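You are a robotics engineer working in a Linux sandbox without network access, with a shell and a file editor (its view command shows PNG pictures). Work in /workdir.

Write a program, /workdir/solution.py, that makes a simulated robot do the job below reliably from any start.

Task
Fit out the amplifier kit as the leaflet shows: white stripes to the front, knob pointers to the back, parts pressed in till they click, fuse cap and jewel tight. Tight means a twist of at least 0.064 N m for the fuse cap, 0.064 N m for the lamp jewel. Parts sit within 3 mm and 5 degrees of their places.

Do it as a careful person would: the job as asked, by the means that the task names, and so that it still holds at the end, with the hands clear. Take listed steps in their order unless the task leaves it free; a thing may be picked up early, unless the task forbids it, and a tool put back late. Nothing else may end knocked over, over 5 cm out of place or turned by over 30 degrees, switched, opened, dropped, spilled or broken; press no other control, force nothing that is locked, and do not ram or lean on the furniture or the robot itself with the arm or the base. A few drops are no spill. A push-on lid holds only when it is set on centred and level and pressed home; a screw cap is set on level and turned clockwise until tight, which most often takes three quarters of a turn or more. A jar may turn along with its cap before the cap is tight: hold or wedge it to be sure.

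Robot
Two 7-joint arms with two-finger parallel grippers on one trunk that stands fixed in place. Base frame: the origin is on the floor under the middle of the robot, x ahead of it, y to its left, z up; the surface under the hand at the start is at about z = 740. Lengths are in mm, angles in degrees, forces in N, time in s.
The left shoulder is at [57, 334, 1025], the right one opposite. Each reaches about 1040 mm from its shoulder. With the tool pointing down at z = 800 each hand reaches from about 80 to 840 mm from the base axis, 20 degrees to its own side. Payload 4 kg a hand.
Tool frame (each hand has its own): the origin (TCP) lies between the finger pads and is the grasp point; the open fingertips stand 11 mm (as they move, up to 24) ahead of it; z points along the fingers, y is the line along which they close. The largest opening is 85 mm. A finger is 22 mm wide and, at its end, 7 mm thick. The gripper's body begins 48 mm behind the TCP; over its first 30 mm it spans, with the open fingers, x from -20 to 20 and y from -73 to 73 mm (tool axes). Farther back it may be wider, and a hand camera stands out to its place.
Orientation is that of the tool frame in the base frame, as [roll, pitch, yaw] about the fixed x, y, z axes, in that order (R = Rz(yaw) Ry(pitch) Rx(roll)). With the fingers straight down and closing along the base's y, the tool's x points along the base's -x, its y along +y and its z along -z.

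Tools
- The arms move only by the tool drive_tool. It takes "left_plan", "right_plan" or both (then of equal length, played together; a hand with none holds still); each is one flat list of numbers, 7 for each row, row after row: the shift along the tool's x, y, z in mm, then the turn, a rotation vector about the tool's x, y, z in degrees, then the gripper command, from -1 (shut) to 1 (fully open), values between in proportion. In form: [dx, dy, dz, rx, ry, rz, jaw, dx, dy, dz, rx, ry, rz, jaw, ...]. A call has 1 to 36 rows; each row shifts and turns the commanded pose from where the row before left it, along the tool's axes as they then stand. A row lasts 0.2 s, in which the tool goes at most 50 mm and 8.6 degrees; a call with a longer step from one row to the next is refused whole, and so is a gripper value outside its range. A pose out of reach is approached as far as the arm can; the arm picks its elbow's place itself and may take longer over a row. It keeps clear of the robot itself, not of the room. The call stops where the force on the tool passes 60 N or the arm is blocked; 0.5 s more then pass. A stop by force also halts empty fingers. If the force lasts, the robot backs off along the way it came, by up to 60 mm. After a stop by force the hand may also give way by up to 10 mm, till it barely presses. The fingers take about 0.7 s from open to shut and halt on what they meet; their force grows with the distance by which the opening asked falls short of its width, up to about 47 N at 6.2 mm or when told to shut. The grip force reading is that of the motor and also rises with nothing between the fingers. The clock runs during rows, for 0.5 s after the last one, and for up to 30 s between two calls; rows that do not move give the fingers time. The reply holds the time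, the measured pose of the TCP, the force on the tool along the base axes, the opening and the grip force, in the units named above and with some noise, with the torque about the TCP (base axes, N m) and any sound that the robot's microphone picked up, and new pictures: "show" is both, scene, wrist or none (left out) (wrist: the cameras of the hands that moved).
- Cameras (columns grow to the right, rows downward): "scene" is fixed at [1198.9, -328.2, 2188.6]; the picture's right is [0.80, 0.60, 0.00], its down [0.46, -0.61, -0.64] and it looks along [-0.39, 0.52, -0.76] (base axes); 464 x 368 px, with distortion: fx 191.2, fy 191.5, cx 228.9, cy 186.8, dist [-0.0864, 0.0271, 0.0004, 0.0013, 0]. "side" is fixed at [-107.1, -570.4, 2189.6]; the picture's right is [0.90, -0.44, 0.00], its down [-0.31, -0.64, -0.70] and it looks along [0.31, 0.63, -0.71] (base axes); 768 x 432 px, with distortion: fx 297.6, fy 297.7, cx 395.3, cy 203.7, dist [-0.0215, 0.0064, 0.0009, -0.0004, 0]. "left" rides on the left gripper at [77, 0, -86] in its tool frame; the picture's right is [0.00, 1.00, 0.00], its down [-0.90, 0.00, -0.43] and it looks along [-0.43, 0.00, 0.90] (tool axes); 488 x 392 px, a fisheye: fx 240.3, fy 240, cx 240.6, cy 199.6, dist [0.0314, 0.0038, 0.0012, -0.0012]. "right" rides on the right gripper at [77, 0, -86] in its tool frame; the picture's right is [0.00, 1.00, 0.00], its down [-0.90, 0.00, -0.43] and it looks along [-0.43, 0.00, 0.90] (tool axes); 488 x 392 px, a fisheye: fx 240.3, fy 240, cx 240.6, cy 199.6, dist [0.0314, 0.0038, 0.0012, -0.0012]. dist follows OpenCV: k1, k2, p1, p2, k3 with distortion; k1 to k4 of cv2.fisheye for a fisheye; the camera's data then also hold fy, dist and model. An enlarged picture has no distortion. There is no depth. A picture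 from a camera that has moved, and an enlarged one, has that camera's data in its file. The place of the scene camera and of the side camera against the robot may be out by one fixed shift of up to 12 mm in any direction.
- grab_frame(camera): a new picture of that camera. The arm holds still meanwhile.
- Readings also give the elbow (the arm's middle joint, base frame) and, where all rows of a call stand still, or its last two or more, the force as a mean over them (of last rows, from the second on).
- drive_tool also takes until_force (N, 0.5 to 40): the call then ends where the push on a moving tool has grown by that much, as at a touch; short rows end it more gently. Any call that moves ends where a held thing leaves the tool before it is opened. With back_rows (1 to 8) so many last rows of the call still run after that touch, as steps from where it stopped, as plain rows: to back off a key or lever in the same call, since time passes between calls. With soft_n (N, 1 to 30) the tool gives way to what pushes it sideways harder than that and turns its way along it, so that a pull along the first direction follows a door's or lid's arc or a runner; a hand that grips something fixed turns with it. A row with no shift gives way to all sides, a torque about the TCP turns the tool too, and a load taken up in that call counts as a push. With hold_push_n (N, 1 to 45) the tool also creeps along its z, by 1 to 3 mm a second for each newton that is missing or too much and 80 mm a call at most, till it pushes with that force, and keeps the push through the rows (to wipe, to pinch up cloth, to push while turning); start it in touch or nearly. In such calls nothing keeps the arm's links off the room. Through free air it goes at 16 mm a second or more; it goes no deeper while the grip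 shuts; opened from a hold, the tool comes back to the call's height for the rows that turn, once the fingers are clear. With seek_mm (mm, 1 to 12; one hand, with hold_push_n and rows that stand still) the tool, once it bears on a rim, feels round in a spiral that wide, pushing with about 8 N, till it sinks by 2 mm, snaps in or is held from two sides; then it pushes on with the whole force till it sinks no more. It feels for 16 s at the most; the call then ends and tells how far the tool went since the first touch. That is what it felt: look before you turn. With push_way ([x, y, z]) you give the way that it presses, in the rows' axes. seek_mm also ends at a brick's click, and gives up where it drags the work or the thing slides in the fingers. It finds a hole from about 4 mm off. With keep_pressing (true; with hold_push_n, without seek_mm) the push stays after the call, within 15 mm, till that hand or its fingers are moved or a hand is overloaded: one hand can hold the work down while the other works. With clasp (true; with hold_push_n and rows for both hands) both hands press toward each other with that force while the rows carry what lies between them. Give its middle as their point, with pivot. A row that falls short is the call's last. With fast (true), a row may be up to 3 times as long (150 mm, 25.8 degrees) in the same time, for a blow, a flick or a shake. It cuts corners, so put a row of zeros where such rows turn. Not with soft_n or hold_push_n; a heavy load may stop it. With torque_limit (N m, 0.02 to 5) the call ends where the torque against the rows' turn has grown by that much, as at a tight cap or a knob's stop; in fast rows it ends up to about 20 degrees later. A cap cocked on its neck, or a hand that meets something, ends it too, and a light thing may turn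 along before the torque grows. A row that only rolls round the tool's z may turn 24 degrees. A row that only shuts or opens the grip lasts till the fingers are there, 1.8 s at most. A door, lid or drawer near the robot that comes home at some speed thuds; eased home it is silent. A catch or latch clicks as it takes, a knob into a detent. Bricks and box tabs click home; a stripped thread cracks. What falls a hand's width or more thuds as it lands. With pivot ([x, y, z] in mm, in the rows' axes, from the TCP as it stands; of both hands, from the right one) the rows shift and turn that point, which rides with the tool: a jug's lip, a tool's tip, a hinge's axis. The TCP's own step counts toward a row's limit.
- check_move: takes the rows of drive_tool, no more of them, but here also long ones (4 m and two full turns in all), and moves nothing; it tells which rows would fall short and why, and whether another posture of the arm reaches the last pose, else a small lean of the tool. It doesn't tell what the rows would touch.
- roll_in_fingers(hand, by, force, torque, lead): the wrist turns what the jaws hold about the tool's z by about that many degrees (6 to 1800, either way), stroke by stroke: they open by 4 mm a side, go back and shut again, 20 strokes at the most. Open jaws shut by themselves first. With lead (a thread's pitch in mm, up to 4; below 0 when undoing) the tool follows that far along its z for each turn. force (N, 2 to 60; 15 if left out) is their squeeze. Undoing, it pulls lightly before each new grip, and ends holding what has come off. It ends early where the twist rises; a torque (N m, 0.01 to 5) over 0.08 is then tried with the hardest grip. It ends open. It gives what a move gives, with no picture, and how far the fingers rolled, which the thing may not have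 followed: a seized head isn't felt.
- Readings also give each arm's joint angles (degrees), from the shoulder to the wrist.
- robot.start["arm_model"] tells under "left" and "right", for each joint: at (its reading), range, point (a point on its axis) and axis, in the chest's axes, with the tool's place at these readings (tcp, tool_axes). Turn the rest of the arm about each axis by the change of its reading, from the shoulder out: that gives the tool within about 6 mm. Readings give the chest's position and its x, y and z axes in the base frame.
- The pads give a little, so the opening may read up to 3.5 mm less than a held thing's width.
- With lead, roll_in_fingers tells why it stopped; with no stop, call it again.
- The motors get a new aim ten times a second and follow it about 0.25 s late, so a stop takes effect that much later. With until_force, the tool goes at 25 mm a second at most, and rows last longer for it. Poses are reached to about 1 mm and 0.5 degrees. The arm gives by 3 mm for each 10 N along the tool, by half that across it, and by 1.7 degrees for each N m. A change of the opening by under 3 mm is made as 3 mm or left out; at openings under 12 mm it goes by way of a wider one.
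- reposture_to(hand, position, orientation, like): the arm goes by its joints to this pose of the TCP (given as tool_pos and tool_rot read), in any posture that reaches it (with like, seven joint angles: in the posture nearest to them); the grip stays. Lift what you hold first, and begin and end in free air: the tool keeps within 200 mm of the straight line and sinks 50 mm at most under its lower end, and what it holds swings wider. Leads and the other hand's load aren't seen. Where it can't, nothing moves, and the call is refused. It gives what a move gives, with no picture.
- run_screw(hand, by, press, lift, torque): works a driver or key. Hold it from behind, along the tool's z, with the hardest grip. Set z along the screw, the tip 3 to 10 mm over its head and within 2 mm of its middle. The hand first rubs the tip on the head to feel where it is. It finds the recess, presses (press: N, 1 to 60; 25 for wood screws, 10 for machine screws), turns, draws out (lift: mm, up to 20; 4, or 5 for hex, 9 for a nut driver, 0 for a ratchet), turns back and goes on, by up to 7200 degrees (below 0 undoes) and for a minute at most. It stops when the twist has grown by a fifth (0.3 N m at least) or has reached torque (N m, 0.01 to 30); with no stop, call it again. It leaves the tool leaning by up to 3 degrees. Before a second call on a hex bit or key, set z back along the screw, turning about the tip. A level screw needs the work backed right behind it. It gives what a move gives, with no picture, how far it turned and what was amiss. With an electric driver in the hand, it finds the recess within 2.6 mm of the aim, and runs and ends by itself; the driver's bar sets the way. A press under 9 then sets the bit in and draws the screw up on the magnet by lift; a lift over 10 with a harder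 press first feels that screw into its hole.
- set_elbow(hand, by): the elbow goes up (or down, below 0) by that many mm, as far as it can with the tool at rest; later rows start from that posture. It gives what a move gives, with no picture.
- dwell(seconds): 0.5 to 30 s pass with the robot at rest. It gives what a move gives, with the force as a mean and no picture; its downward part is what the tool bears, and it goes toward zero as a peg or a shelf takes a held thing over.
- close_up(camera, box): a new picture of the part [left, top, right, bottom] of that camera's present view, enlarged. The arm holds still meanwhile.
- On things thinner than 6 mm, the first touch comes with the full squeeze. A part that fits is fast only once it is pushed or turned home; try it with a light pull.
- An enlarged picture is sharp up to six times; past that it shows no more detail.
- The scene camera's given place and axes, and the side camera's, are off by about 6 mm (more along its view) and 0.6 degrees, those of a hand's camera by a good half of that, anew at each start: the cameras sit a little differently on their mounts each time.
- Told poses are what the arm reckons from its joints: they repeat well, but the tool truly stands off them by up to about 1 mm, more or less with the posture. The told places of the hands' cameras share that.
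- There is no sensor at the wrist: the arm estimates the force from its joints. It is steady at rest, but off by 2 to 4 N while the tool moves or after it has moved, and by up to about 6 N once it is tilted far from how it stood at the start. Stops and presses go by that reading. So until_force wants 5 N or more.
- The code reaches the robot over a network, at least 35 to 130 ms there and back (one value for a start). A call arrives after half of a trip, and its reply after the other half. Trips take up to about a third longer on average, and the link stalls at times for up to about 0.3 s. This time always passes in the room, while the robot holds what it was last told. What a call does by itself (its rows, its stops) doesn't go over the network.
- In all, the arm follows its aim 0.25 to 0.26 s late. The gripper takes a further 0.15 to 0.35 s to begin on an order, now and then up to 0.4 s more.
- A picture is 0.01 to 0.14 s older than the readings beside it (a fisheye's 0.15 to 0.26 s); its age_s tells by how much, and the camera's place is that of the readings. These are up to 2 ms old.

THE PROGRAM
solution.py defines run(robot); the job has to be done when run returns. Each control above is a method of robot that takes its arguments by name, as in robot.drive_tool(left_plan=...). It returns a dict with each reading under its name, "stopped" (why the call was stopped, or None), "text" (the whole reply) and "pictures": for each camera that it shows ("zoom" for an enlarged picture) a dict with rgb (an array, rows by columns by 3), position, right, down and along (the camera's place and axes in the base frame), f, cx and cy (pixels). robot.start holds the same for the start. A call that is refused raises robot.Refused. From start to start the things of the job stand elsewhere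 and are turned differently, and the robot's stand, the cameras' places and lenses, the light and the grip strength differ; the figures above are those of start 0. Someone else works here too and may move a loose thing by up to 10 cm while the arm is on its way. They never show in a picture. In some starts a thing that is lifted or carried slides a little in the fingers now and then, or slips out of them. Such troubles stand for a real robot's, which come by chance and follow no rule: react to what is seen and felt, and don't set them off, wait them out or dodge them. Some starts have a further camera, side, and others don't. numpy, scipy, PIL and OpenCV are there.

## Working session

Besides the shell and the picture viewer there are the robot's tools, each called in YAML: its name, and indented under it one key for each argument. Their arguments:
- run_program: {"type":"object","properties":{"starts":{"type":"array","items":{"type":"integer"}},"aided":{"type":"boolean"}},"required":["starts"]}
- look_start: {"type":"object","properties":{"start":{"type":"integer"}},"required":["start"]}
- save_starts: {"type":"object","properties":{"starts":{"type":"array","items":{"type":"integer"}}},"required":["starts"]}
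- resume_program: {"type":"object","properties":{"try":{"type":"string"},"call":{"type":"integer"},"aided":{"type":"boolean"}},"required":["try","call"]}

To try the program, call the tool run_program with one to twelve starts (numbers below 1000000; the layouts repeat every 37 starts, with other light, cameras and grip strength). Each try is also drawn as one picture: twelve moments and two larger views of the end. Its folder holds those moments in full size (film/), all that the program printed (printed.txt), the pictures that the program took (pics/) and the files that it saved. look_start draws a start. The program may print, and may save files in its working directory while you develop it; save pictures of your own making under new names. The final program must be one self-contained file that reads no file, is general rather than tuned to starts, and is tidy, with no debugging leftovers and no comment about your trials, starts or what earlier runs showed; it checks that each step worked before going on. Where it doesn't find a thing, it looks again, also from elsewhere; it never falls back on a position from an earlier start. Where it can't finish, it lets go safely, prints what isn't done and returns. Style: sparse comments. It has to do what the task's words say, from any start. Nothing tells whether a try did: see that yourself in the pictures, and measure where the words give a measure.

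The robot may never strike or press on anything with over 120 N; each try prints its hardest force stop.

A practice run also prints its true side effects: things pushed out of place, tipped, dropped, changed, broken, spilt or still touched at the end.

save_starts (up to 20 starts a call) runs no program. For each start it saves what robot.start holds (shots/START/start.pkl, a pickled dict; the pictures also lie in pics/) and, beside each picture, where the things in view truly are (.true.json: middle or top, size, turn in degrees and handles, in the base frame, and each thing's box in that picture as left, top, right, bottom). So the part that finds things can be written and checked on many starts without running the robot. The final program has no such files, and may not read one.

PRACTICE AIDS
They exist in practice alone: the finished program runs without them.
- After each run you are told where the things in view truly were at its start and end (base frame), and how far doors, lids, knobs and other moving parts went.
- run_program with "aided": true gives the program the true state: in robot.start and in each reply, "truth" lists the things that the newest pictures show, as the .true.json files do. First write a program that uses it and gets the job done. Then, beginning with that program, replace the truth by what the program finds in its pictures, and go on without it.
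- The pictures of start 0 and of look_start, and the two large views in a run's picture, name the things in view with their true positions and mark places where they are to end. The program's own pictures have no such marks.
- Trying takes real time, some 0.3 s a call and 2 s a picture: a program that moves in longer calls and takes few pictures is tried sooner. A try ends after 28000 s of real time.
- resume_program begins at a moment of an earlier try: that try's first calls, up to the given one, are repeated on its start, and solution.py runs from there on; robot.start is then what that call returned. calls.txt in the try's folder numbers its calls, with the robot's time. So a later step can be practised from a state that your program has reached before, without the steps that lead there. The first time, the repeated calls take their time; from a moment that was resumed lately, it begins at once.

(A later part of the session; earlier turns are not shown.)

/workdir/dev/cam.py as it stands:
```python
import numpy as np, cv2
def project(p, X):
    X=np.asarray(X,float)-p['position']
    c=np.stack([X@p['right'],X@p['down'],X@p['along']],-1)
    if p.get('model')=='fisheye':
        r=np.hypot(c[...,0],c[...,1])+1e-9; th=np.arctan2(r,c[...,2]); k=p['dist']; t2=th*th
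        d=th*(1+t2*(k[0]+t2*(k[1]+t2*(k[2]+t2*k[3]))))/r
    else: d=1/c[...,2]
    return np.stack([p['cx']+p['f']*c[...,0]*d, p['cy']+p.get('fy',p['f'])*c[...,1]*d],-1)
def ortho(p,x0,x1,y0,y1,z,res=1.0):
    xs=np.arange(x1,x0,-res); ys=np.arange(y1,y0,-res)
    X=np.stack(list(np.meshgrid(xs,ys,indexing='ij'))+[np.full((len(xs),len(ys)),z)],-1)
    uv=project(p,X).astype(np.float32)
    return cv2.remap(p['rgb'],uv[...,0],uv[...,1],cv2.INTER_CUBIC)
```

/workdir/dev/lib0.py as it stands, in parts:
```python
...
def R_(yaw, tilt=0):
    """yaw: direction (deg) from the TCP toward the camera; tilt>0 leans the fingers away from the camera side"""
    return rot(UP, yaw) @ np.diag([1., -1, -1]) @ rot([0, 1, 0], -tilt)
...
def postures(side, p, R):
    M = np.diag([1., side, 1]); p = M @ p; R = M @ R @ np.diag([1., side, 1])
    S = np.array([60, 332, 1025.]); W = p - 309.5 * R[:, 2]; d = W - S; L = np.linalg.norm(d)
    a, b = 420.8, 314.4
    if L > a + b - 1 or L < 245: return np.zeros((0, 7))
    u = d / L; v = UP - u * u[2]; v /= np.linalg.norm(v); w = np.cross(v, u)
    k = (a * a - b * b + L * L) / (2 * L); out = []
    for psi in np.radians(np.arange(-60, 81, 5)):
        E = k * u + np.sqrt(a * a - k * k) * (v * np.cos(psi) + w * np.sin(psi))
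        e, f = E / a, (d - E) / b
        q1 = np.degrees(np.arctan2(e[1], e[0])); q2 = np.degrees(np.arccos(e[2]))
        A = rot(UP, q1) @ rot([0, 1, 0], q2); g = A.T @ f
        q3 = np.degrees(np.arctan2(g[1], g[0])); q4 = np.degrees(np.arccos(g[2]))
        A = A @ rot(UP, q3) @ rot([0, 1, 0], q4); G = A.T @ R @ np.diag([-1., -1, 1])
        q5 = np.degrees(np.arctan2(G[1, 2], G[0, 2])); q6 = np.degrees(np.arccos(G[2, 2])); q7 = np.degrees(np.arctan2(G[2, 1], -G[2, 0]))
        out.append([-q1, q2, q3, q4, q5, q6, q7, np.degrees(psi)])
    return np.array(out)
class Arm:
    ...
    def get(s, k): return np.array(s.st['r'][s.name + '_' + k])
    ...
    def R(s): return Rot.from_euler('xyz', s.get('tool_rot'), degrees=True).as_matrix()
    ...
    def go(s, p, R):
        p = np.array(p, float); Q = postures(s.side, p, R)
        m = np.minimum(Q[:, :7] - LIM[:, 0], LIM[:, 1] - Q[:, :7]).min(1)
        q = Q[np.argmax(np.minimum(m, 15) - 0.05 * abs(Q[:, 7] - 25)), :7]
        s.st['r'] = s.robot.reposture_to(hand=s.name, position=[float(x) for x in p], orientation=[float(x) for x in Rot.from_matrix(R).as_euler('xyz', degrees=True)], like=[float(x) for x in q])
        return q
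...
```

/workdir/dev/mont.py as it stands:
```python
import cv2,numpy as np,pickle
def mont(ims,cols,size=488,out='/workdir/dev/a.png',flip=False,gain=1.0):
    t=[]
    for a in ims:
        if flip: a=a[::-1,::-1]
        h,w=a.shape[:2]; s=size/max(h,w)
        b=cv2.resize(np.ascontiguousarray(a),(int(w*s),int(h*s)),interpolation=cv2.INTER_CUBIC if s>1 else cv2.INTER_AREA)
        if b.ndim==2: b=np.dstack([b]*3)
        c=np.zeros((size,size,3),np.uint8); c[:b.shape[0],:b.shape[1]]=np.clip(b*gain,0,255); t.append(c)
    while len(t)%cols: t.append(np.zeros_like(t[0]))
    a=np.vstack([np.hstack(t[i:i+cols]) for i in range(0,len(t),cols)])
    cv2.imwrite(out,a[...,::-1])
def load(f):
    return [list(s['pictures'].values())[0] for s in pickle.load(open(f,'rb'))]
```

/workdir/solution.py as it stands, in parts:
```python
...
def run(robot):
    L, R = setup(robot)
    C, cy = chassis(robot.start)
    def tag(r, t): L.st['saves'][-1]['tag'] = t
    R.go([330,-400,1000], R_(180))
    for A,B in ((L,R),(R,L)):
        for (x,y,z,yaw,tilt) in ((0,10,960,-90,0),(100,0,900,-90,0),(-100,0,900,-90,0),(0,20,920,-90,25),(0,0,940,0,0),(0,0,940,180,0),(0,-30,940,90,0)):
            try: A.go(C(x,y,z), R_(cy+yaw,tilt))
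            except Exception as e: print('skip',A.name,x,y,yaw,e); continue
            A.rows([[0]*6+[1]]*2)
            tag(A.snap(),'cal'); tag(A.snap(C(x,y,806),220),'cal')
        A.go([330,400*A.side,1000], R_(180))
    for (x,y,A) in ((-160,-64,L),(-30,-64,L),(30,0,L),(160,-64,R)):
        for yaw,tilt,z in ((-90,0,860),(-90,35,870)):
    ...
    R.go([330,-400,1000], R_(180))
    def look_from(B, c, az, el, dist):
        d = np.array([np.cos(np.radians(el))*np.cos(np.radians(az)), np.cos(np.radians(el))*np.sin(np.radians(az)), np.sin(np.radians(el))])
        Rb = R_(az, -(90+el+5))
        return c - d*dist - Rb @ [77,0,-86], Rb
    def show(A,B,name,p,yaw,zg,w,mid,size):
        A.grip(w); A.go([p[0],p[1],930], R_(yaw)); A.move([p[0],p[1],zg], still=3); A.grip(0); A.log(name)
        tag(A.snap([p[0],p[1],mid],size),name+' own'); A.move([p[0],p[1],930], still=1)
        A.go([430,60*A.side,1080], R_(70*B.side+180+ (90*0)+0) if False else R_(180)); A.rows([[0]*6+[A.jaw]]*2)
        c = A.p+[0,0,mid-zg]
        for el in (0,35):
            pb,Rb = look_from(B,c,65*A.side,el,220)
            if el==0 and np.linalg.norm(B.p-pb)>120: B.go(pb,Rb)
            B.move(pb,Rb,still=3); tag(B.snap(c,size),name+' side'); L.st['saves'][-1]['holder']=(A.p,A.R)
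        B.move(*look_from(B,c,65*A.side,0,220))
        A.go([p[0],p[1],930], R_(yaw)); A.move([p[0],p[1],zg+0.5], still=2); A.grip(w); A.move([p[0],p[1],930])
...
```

```bash
cd /workdir; sed -i 's/return np.zeros((0, 7))/return np.zeros((0, 8))/' dev/lib0.py; python3 - <<'E'
s=open('/workdir/solution.py').read()
a=s.index('    for A,B in ((L,R),(R,L)):'); b=s.index('    def look_from')
s=s[:a]+s[b:]
s=s.replace("A.go([430,60*A.side,1080], R_(70*B.side+180+ (90*0)+0) if False else R_(180))","A.go([620,170*A.side,1050], R_(180-70*A.side))")
open('/workdir/solution.py','w').write(s)
E
```

```text
(no output)
```

run_program:
  starts: [30]
  aided: true

```text
start 30: the program ran to its end; ended at 494 s after 158 calls; force stops 4, the hardest at 60 N; side effects: none; picture: runs/009_start30/film.png
truly, at the start (base frame, mm): amplifier chassis middle [514.0, -9.0, 799.0], turned -93.0 degrees; mains fuse middle [572.0, -269.0, 762.0], turned -94.0 degrees; output valve middle [662.0, 389.0, 795.0], turned -68.0 degrees; output valve middle [666.0, 257.0, 795.0], turned -123.0 degrees; rectifier valve middle [664.0, 323.0, 797.0], turned -38.0 degrees; plug-in capacitor middle [596.0, 386.0, 782.0], turned -103.0 degrees; plug-in capacitor middle [600.0, 255.0, 782.0], turned -58.0 degrees; preamp valve middle [598.0, 320.0, 781.0], turned -138.0 degrees; preamp valve middle [530.0, 384.0, 781.0], turned -78.0 degrees; preamp valve middle [532.0, 318.0, 781.0], turned -48.0 degrees; preamp valve middle [534.0, 252.0, 781.0], turned -113.0 degrees; valve shield middle [704.0, -279.0, 786.0], turned -94.0 degrees; valve shield middle [698.0, -345.0, 786.0], turned -94.0 degrees; valve shield middle [693.0, -411.0, 786.0], turned -94.0 degrees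; valve shield middle [627.0, -406.0, 786.0], turned -94.0 degrees; control knob middle [640.0, -270.0, 755.0], turned -69.0 degrees
truly, at the end (base frame, mm): amplifier chassis middle [514.0, -9.0, 799.0], turned -93.0 degrees; mains fuse middle [551.0, -269.0, 759.0], turned -93.0 degrees; output valve middle [661.0, 388.0, 795.0], turned -68.0 degrees; output valve middle [666.0, 257.0, 795.0], turned -123.0 degrees; rectifier valve middle [664.0, 322.0, 797.0], turned -38.0 degrees; plug-in capacitor middle [594.0, 386.0, 782.0], turned -101.0 degrees; plug-in capacitor middle [600.0, 255.0, 782.0], turned -58.0 degrees; preamp valve middle [598.0, 320.0, 781.0], turned -138.0 degrees; preamp valve middle [530.0, 383.0, 781.0], turned -78.0 degrees; preamp valve middle [532.0, 318.0, 781.0], turned -48.0 degrees; preamp valve middle [534.0, 252.0, 781.0], turned -113.0 degrees; valve shield middle [703.0, -280.0, 786.0], turned -94.0 degrees; valve shield middle [698.0, -345.0, 786.0], turned -94.0 degrees; valve shield middle [693.0, -411.0, 786.0], turned -94.0 degrees; valve shield middle [628.0, -407.0, 786.0], turned -102.0 degrees; control knob middle [640.0, -271.0, 755.0], turned -69.0 degrees
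output t=11.6 p=[662.3 390.5 835.3] rpy=[-180.    -0.2 -158.1] F=[-0.8 -1.2 -1.6] M=[ 0.22 -0.16 -0.17] w=36.7 g=60.5
rectifier t=76.4 p=[663.7 323.7 836. ] rpy=[ 179.9    0.  -128. ] F=[-1.5  0.7 -2.2] M=[-0.15 -0.1  -0.06] w=41.6 g=61.6 hardest press of base, trunk or arm so far: 44 N stops so far: 1
capacitor t=133.3 p=[595.6 386.5 815.1] rpy=[180.    0.1 166.9] F=[-2.6 -0.2 -0.9] M=[-0.04 -0.16 -0.18] w=32.8 g=60.2 hardest press of base, trunk or arm so far: 44 N stops so far: 2
preamp t=170.3 p=[529.9 383.4 812.2] rpy=[-179.9    0.2 -168. ] F=[-2.6  0.7  0.4] M=[-0.03 -0.4  -0.12] w=27.2 g=61.3 hardest press of base, trunk or arm so far: 44 N stops so far: 3, the hardest at 60 N
shield t=239.9 p=[ 628.1 -405.6  825.1] rpy=[179.9   0.1 180. ] F=[1.  0.4 0.9] M=[-0.24 -0.04  0.03] w=36.7 g=60.4 hardest press of base, trunk or arm so far: 44 N stops so far: 4, the hardest at 60 N
knob t=304.9 p=[ 601.9 -317.5  776.1] rpy=[ 180.     0.  -179.9] F=[ 0.4  0.1 -0.8] M=[-0.13 -0.12  0.07] w=19.3 g=61.9 hardest press of base, trunk or arm so far: 44 N stops so far: 5, the hardest at 60 N
fuse t=353.7 p=[ 571.3 -268.9  790.5] rpy=[ 179.9   -0.2 -179.8] F=[1.5 1.4 2.6] M=[-0.11  0.05  0.16] w=5.9 g=60.2 hardest press of base, trunk or arm so far: 44 N stops so far: 6, the hardest at 60 N
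cap t=402.9 p=[ 565.9 -357.1  788.3] rpy=[180.    0.  179.8] F=[ 0.4  0.2 -0.1] M=[-0.21 -0.16  0.05] w=22.9 g=62.1 hardest press of base, trunk or arm so far: 44 N stops so far: 7, the hardest at 60 N
jewel t=451.1 p=[ 564.5 -402.4  773.3] rpy=[-179.8    0.1 -180. ] F=[0.9 1.1 0.4] M=[-0.18  0.07  0.08] w=23.9 g=61.8 hardest press of base, trunk or arm so far: 44 N stops so far: 8, the hardest at 60 N
```

```bash
cd /workdir/dev; python3 - <<'E'
from mont import *
import pickle
S=pickle.load(open('../runs/009_start30/saves.pkl','rb'))
for s in S[:6]:
    h=s['hand'];print(s['tag'],h,s['reading'][h+'_tool_pos'],s['reading'][h+'_tool_rot'],s['reading'][h+'_joint angles'])
P=[list(s['pictures'].values())[0]['rgb'] for s in S]
mont(P[1::3]+P[2::3],6,flip=True,size=300,gain=1.3)
E
```

```text
output own left [662.3, 390.5, 835.3] [-180.0, -0.2, -158.1] [-19.3, 54.8, -29.8, 65.5, 26.3, 66.2, 147.8]
output side right [566.9, 55.1, 940.8] [-2.7, -85.0, -112.4] [-15.7, 75.3, -45.7, 113.7, -121.3, 56.9, -157.0]
output side right [573.9, 69.7, 929.4] [0.9, -74.1, -115.6] [-13.3, 86.4, -46.0, 105.3, -111.3, 64.8, -156.7]
rectifier own left [663.7, 323.7, 836.0] [179.9, 0.0, -128.0] [-12.5, 54.2, -28.7, 66.1, 25.4, 65.6, 111.7]
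rectifier side right [566.5, 55.3, 943.4] [-3.0, -85.2, -112.1] [-15.8, 75.0, -46.2, 113.9, -121.7, 56.5, -156.9]
rectifier side right [572.8, 72.0, 929.1] [-0.3, -74.1, -114.3] [-13.2, 86.8, -46.4, 105.3, -111.6, 64.6, -156.5]
```

View /workdir/dev/a.png

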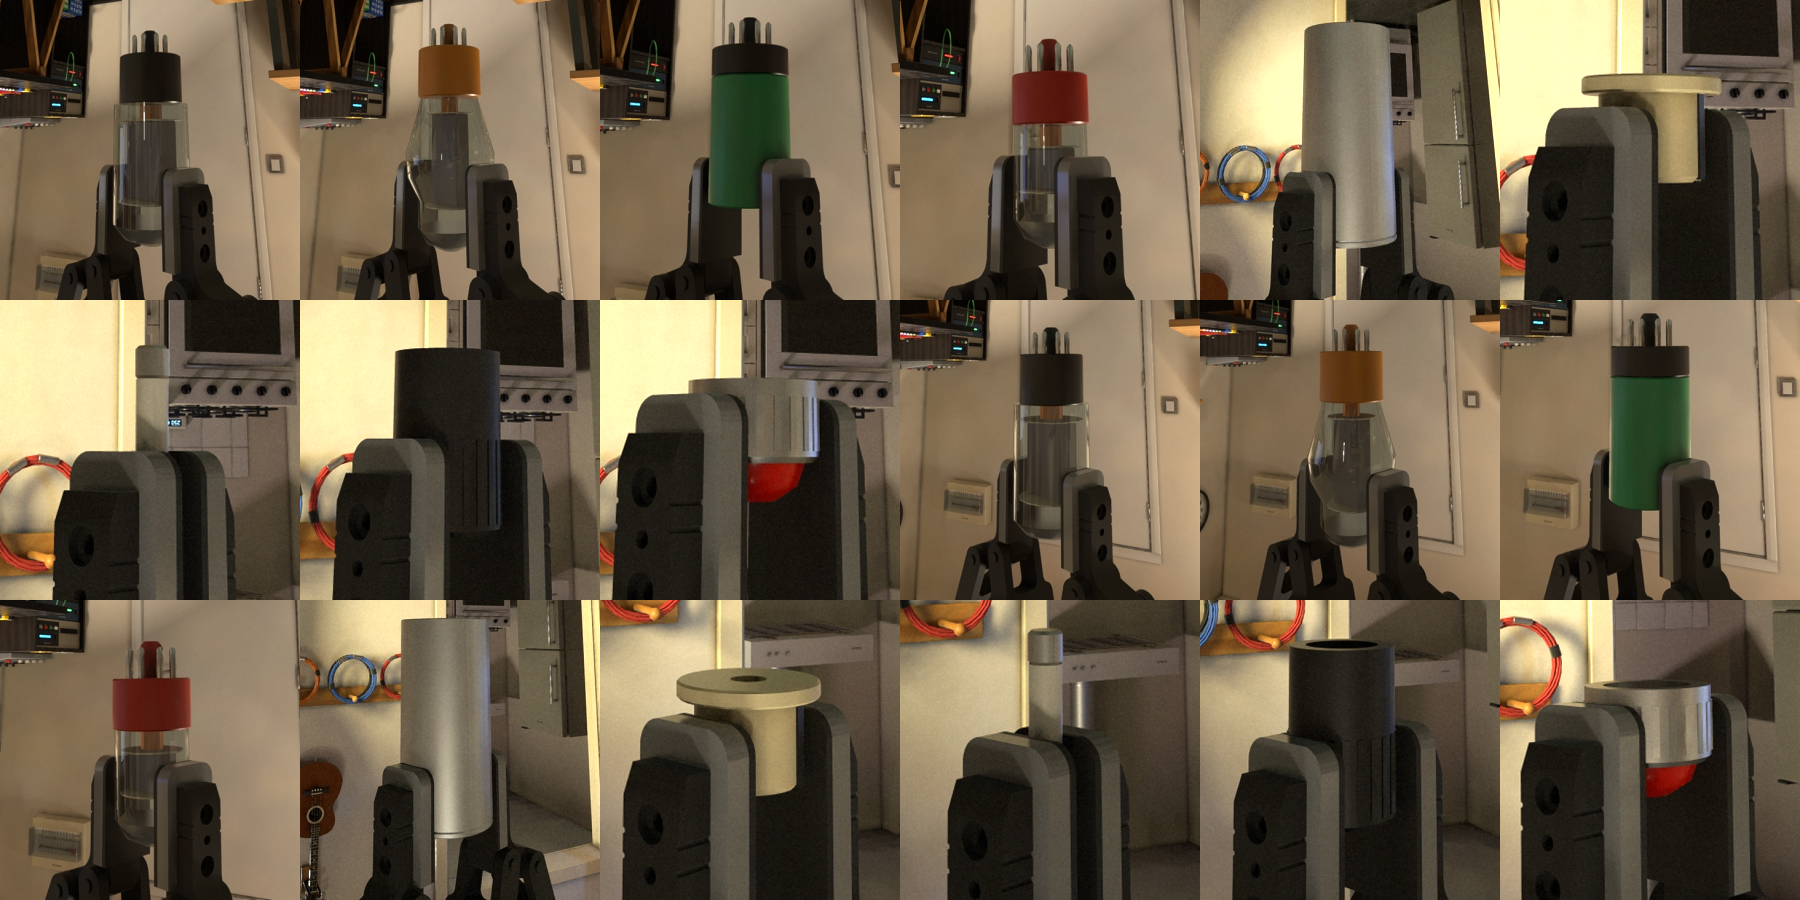

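```bash
cd /workdir/dev; python3 - <<'E'
from mont import *; from cam import *
import pickle
S=pickle.load(open('../runs/009_start30/saves.pkl','rb'))
def side(s,z0,z1,half,k,foot):
    p=list(s['pictures'].values())[0]; hp,hR=s['holder']
    d=hp-p['position']; d[2]=0; d/=np.linalg.norm(d); r=np.cross(d,[0,0,1])
    zs=np.arange(z1,z0,-1/k); xs=np.arange(-half,half,1/k)
    X=hp+np.array([0,0,foot])+zs[:,None,None]*np.array([0,0,1.])+xs[None,:,None]*r
    uv=project(p,X).astype(np.float32)
    o=np.clip(cv2.remap(p['rgb'],uv[...,0],uv[...,1],cv2.INTER_CUBIC)*1.4,0,255).astype(np.uint8)
    for z in range(0,int(z1),5):
        y=int((z1-z)*k); cv2.line(o,(0,y),(10 if z%10 else 20,y),(255,255,0),1)
        if z%10==0: cv2.putText(o,str(z),(22,y+4),0,0.4,(255,255,0),1)
    for x in range(-half//5*5,half,5): cv2.line(o,(int((x+half)*k),0),(int((x+half)*k),10 if x%10 else 20),(255,255,0),1)
    return o
a=np.hstack([side(S[1+3*i],-8,112,30,6,f) for i,f in enumerate([745.4-835.3,745.4-836,745.4-815.1,745.4-812.2,746-825.1])])
b=np.hstack([side(S[2+3*i],-6,39,22,10,f) for i,f in zip((5,6,7,8),[746-776.1,746-790.5,746-788.3,746-773.3])])
b=np.pad(b,((0,0),(0,a.shape[1]-b.shape[1]),(0,0)))
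cv2.imwrite('a.png',np.vstack([a,b])[...,::-1])
S=pickle.load(open('../runs/008_start30/saves.pkl','rb'))
mont([list(s['pictures'].values())[0]['rgb'] for s in S if s.get('tag','').startswith('feat')],4,flip=True,size=330,gain=1.5,out='b.png')
E
```

```text
(no output)
```

View /workdir/dev/a.png

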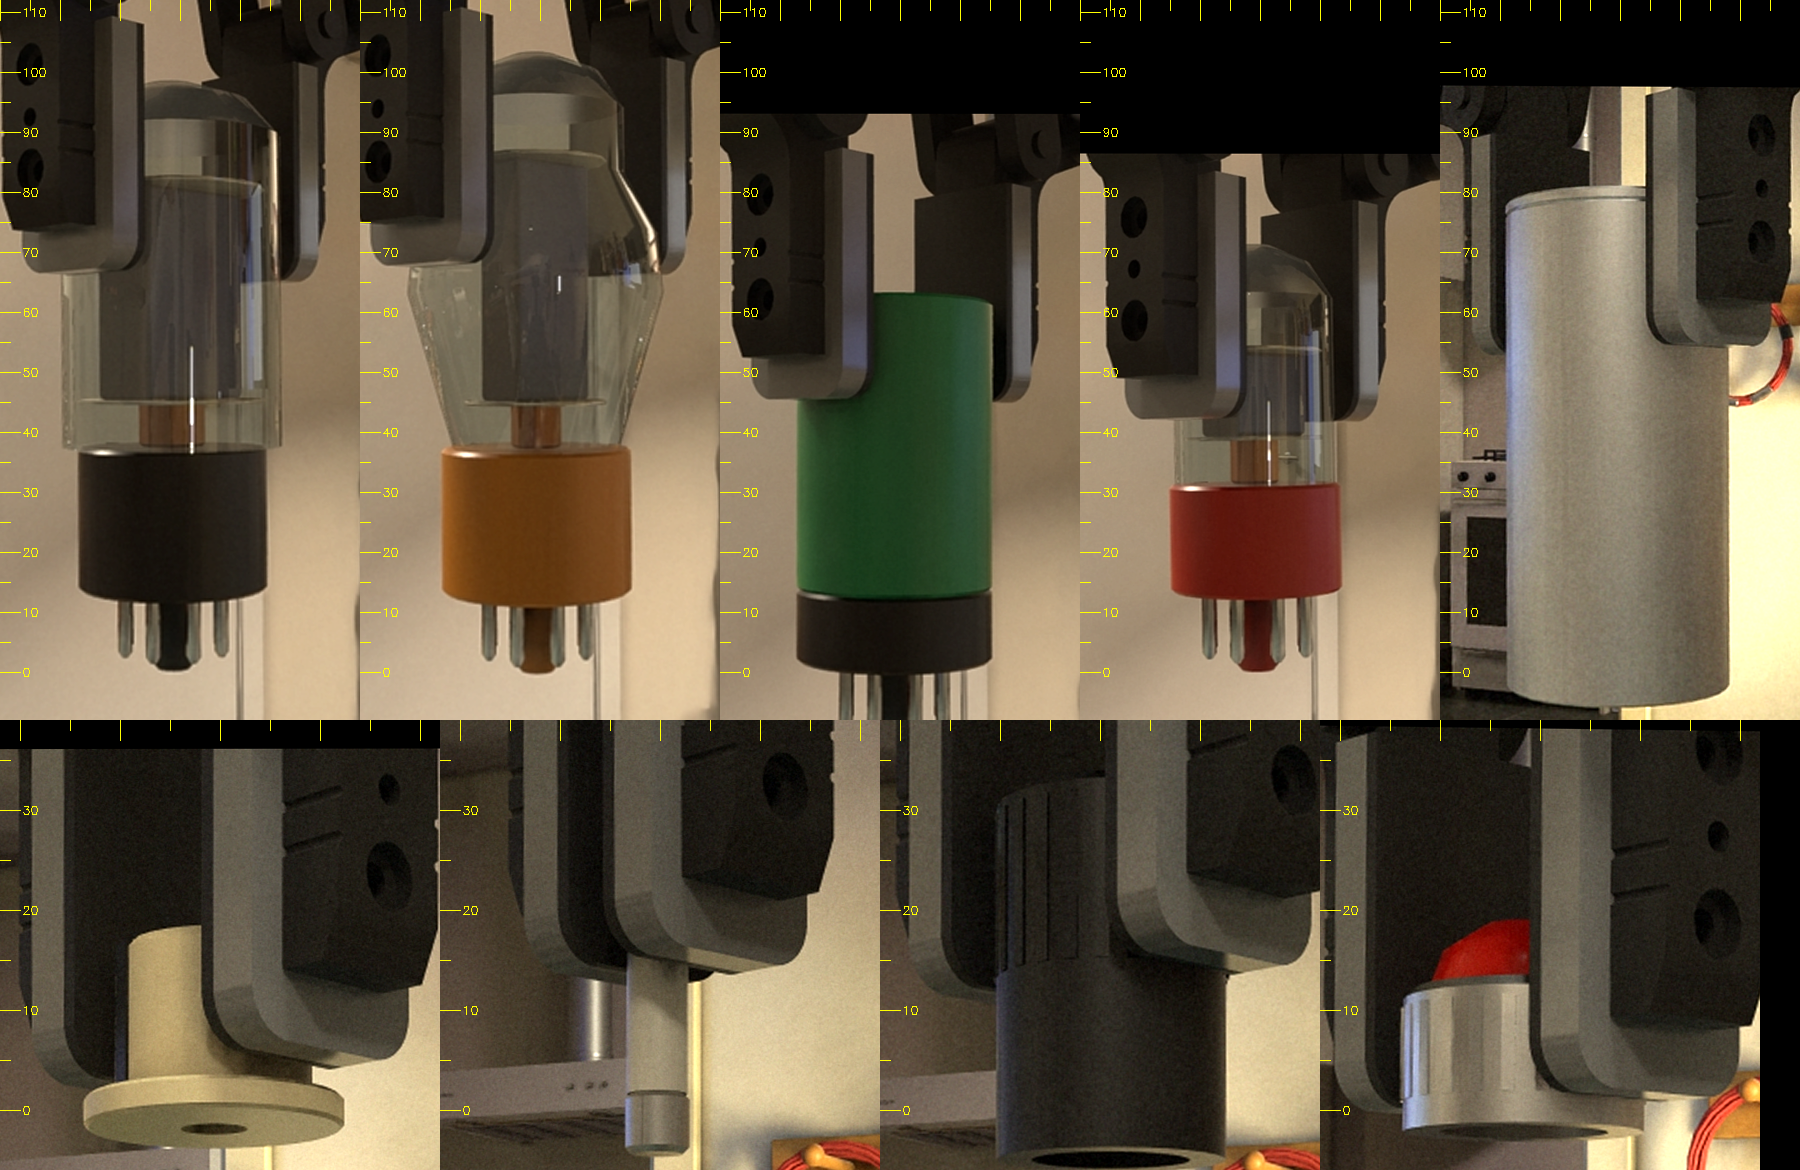

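View /workdir/dev/b.png

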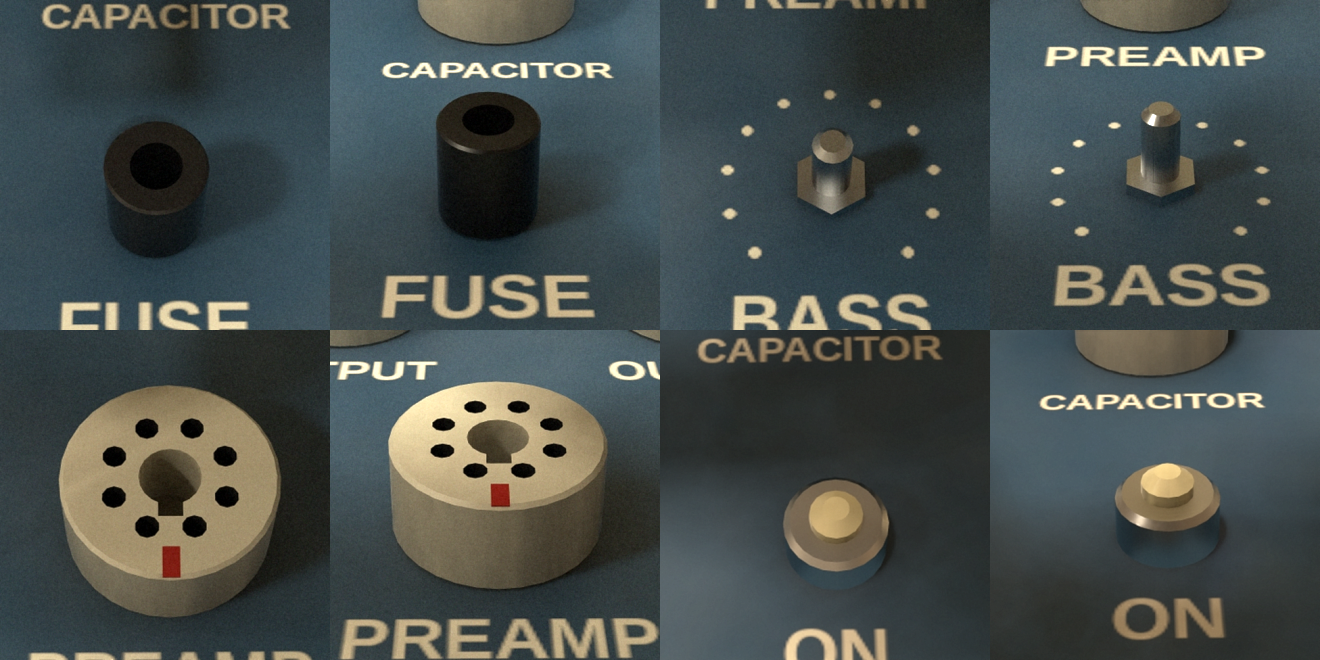

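```bash
cd /workdir
cd dev; cat > ba.py <<'E'
from cam import *
import pickle
from scipy.optimize import least_squares
from scipy.spatial.transform import Rotation as Rot
np.set_printoptions(precision=2,suppress=True,linewidth=170)
def corr(p,d):
    B=np.stack([p['right'],p['down'],p['along']],1); U,_,V=np.linalg.svd(B); B=U@V
    q=dict(p); q['position']=p['position']+B@d[:3]; B=B@Rot.from_rotvec(d[3:6],degrees=True).as_matrix()
    q['right'],q['down'],q['along']=B.T
    if len(d)>6: q['f']=p['f']*(1+d[6]/100); q['fy']=p.get('fy',p['f'])*(1+d[6]/100)
    return q
def patch(p,c,R,half,res):
    g=np.arange(-half,half+res/2,res); X=c+g[None,:,None]*R[:,0]+g[:,None,None]*R[:,1]
    uv=project(p,X).astype(np.float32); h,w=p['rgb'].shape[:2]
    return cv2.remap(p['rgb'],uv[...,0],uv[...,1],cv2.INTER_CUBIC), ((uv>0).all() and (uv[...,0]<w).all() and (uv[...,1]<h).all())
res=0.25
g=np.arange(-11.5,11.6,res); x,y=np.meshgrid(g,g); T=np.ones_like(x)
for a in np.radians(np.arange(22.5,360,45)): T*=np.clip((np.hypot(x-8.73*np.cos(a),y-8.73*np.sin(a))-1.7)/0.6+0.5,0,1)
M=((np.hypot(x,y)>6)&~((abs(x)<3)&(y<0)&(y>-7.5))&(np.hypot(x,y)<11.5)).astype(np.float32); T=T.astype(np.float32)
def find(p,c,R,srch=8):
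    o,ok=patch(p,c,R,11.5+srch,res)
    if not ok: return
    m=np.nan_to_num(cv2.matchTemplate(o[...,0].astype(np.float32),T,cv2.TM_CCOEFF_NORMED,mask=M))
    j,i=np.unravel_index(m.argmax(),m.shape)
    if m[j,i]<0.7 or min(i,j)<1 or max(i,j)>len(m)-2: return
    f=lambda a,b,c:0.5*(a-c)/(a-2*b+c)
    return c+R@[(i+f(*m[j,i-1:i+2]))*res-srch,(j+f(*m[j-1:j+2,i]))*res-srch,0]
S=pickle.load(open('../runs/008_start30/saves.pkl','rb'))
SO=np.array([(-72,67),(0,67),(72,67),(-160,-5),(-90,0),(-30,0),(30,0),(90,0),(160,-5)],float)
x=np.r_[np.zeros(14),SO.ravel(),806]
c0=np.array([514,-9,0.]); R0=Rot.from_euler('z',-93,degrees=True).as_matrix()
def W(x): return c0+np.c_[x[14:32].reshape(9,2),np.full(9,x[32])]@R0.T
V=[(s['hand']=='right',list(s['pictures'].values())[0],s) for s in S if s.get('tag','')[:3] in('cal','fea')]
for it in range(3):
    obs=[]
    for n,(h,p,s) in enumerate(V):
        q=corr(p,x[7*h:7*h+7])
        for k,c in enumerate(W(x)):
            m=find(q,c,R0)
            if m is not None: obs.append((n,k,project(q,m),np.linalg.norm(m-q['position'])/q['f']))
    def f(x):
        Q=[corr(p,x[7*h:7*h+7]) for h,p,s in V]; w=W(x)
        return np.concatenate([(project(Q[n],w[k])-uv)*sc for n,k,uv,sc in obs])
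    r=least_squares(f,x,loss='soft_l1',f_scale=0.5); x=r.x; print(len(obs),np.sqrt(np.mean(r.fun**2)))
print(x[:7],x[7:14]);print(x[14:32].reshape(9,2).T,x[32])
e=r.fun.reshape(-1,2);N=np.array([o[0] for o in obs])
for n in np.unique(N): print(n,V[n][0],V[n][1].get('model'),(N==n).sum(),e[N==n].mean(0),e[N==n].std(0))
pickle.dump(x,open('ba.pkl','wb'))
E
python3 ba.py
```

```text
198 0.2646062056566479
203 0.2610672925978381
203 0.26086930772476535
[ 2.69 -1.39 -0.7  -0.2  -0.31 -0.14  0.28] [-1.14 -0.09 -3.06 -0.28  0.33  0.4   0.31]
[[ -73.35   -1.33   70.64 -160.54  -90.68  -30.65   29.29   89.29  159.26]
 [  63.06   63.77   64.46   -9.75   -5.14   -4.52   -3.92   -3.3    -6.71]] 810.7433475760607
0 False fisheye 9 [0.22 0.26] [0.11 0.08]
1 False None 7 [-0.23 -0.31] [0.07 0.03]
2 False fisheye 7 [0.13 0.36] [0.25 0.08]
3 False None 4 [0.01 0.04] [0.18 0.09]
4 False fisheye 7 [0.08 0.28] [0.12 0.06]
5 False None 4 [-0.24 -0.11] [0.15 0.04]
6 False fisheye 9 [-0.07  0.15] [0.14 0.06]
7 False None 7 [-0.34 -0.09] [0.18 0.06]
8 False fisheye 8 [0.13 0.31] [0.06 0.08]
9 False None 7 [-0.3  -0.13] [0.03 0.06]
10 False fisheye 8 [0.39 0.16] [0.08 0.05]
11 False None 7 [-0.06 -0.32] [0.11 0.13]
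12 False fisheye 9 [ 0.23 -0.16] [0.04 0.13]
13 False None 7 [-0.15 -0.54] [0.08 0.07]
14 True fisheye 9 [0.33 0.12] [0.11 0.08]
15 True None 7 [-0.17 -0.38] [0.02 0.03]
16 True fisheye 8 [0.07 0.08] [0.06 0.05]
17 True None 4 [-0.24 -0.27] [0.04 0.04]
18 True fisheye 7 [ 0.12 -0.03] [0.18 0.08]
19 True None 4 [-0.05 -0.39] [0.06 0.03]
20 True fisheye 9 [0.08 0.14] [0.23 0.11]
21 True None 7 [-0.19 -0.13] [0.11 0.04]
22 True fisheye 8 [0.34 0.18] [0.07 0.1 ]
23 True None 7 [-0.13 -0.26] [0.04 0.04]
24 True fisheye 8 [0.05 0.1 ] [0.04 0.05]
25 True None 7 [-0.45 -0.31] [0.04 0.08]
26 True fisheye 9 [0.18 0.49] [0.13 0.08]
27 True None 7 [-0.2   0.18] [0.09 0.08]
32 False None 1 [-0.02 -0.13] [0. 0.]
33 False None 1 [-0.15 -0.81] [0. 0.]
```

```bash
cd /workdir/dev; sed -i "s/return np.stack(\[p\['cx'\]+/return np.stack([p['cx']-0.5+/; s/, p\['cy'\]+p.get/, p['cy']-0.5+p.get/" cam.py; grep -n "cx" cam.py; python3 ba.py | head -22; cat > ba2.py <<'E'
exec(open('ba.py').read().split('for it in range(3)')[0])
from mont import mont
x=pickle.load(open('ba.pkl','rb'))
P=x[14:32].reshape(9,2); N=np.array([(-72,64),(0,64),(72,64),(-160,-8),(-90,-4),(-30,-4),(30,-4),(90,-4),(160,-8)],float)
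a=np.arctan2(*(lambda A,B:((A[:,0]*B[:,1]-A[:,1]*B[:,0]).sum(),(A*B).sum()))(N-N.mean(0),P-P.mean(0)))
R1=Rot.from_euler('z',a).as_matrix(); t=P.mean(0)-R1[:2,:2]@N.mean(0); print(np.degrees(a),t,(P-t)@R1[:2,:2]-N)
c1=c0+R0[:,:2]@t; R1=R0@R1
F=[(h,p,s) for h,p,s in V if s['tag'].startswith('feat')]
ims=[]
for k,(cx,cy,zs) in enumerate([(-160,-68,(795,813)),(-30,-64,(795,811)),(30,-4,(795,811)),(160,-68,(795,805))]):
  for z in zs:
    for j in (0,1):
        h,p,s=F[2*k+j]; q=corr(p,x[7*h:7*h+7])
        o,_=patch(q,c1+R1@[cx,cy,z],R1,20,1/6.); o=np.clip(o[::-1]*1.6,0,255).astype(np.uint8)
        for r in (4,8,16): cv2.circle(o,(120,120),r*6,(255,255,0),1)
        cv2.putText(o,f'{z} {j}',(2,12),0,0.4,(0,255,255),1)
        ims.append(o)
mont(ims,4,size=300)
E
python3 ba2.py
```

```text
9:    return np.stack([p['cx']-0.5+p['f']*c[...,0]*d, p['cy']-0.5+p.get('fy',p['f'])*c[...,1]*d],-1)
198 0.1922064884747246
203 0.1908002814160924
203 0.19082347584074125
[ 2.79 -1.35 -0.21 -0.1  -0.43 -0.14  0.05] [-1.04 -0.11 -2.67 -0.2   0.21  0.39  0.13]
[[ -73.36   -1.33   70.64 -160.6   -90.68  -30.66   29.29   89.29  159.29]
 [  63.07   63.76   64.46   -9.72   -5.1    -4.51   -3.92   -3.31   -6.66]] 810.879257004718
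0 False fisheye 9 [0.13 0.16] [0.1  0.07]
1 False None 7 [-0.04 -0.13] [0.06 0.03]
2 False fisheye 7 [0.04 0.27] [0.23 0.08]
3 False None 4 [0.06 0.12] [0.13 0.06]
4 False fisheye 7 [0.01 0.16] [0.07 0.03]
5 False None 4 [-0.18 -0.03] [0.09 0.03]
6 False fisheye 9 [-0.16  0.1 ] [0.12 0.05]
7 False None 7 [-0.33 -0.04] [0.15 0.06]
8 False fisheye 8 [0.   0.21] [0.04 0.08]
9 False None 7 [-0.19  0.02] [0.04 0.06]
10 False fisheye 8 [0.29 0.05] [0.08 0.04]
11 False None 7 [ 0.08 -0.18] [0.09 0.11]
12 False fisheye 9 [ 0.12 -0.28] [0.03 0.13]
13 False None 7 [-0.01 -0.42] [0.08 0.05]
14 True fisheye 9 [0.24 0.02] [0.1  0.07]
15 True None 7 [ 0.03 -0.2 ] [0.03 0.02]
0.5529642716366797 [-0.73 -0.21] [[-0.01 -0.01]
 [ 0.02 -0.02]
 [-0.01 -0.02]
 [ 0.05  0.04]
 [ 0.01 -0.02]
 [ 0.03 -0.  ]
 [-0.01  0.  ]
 [-0.02  0.03]
 [-0.05  0.01]]
```

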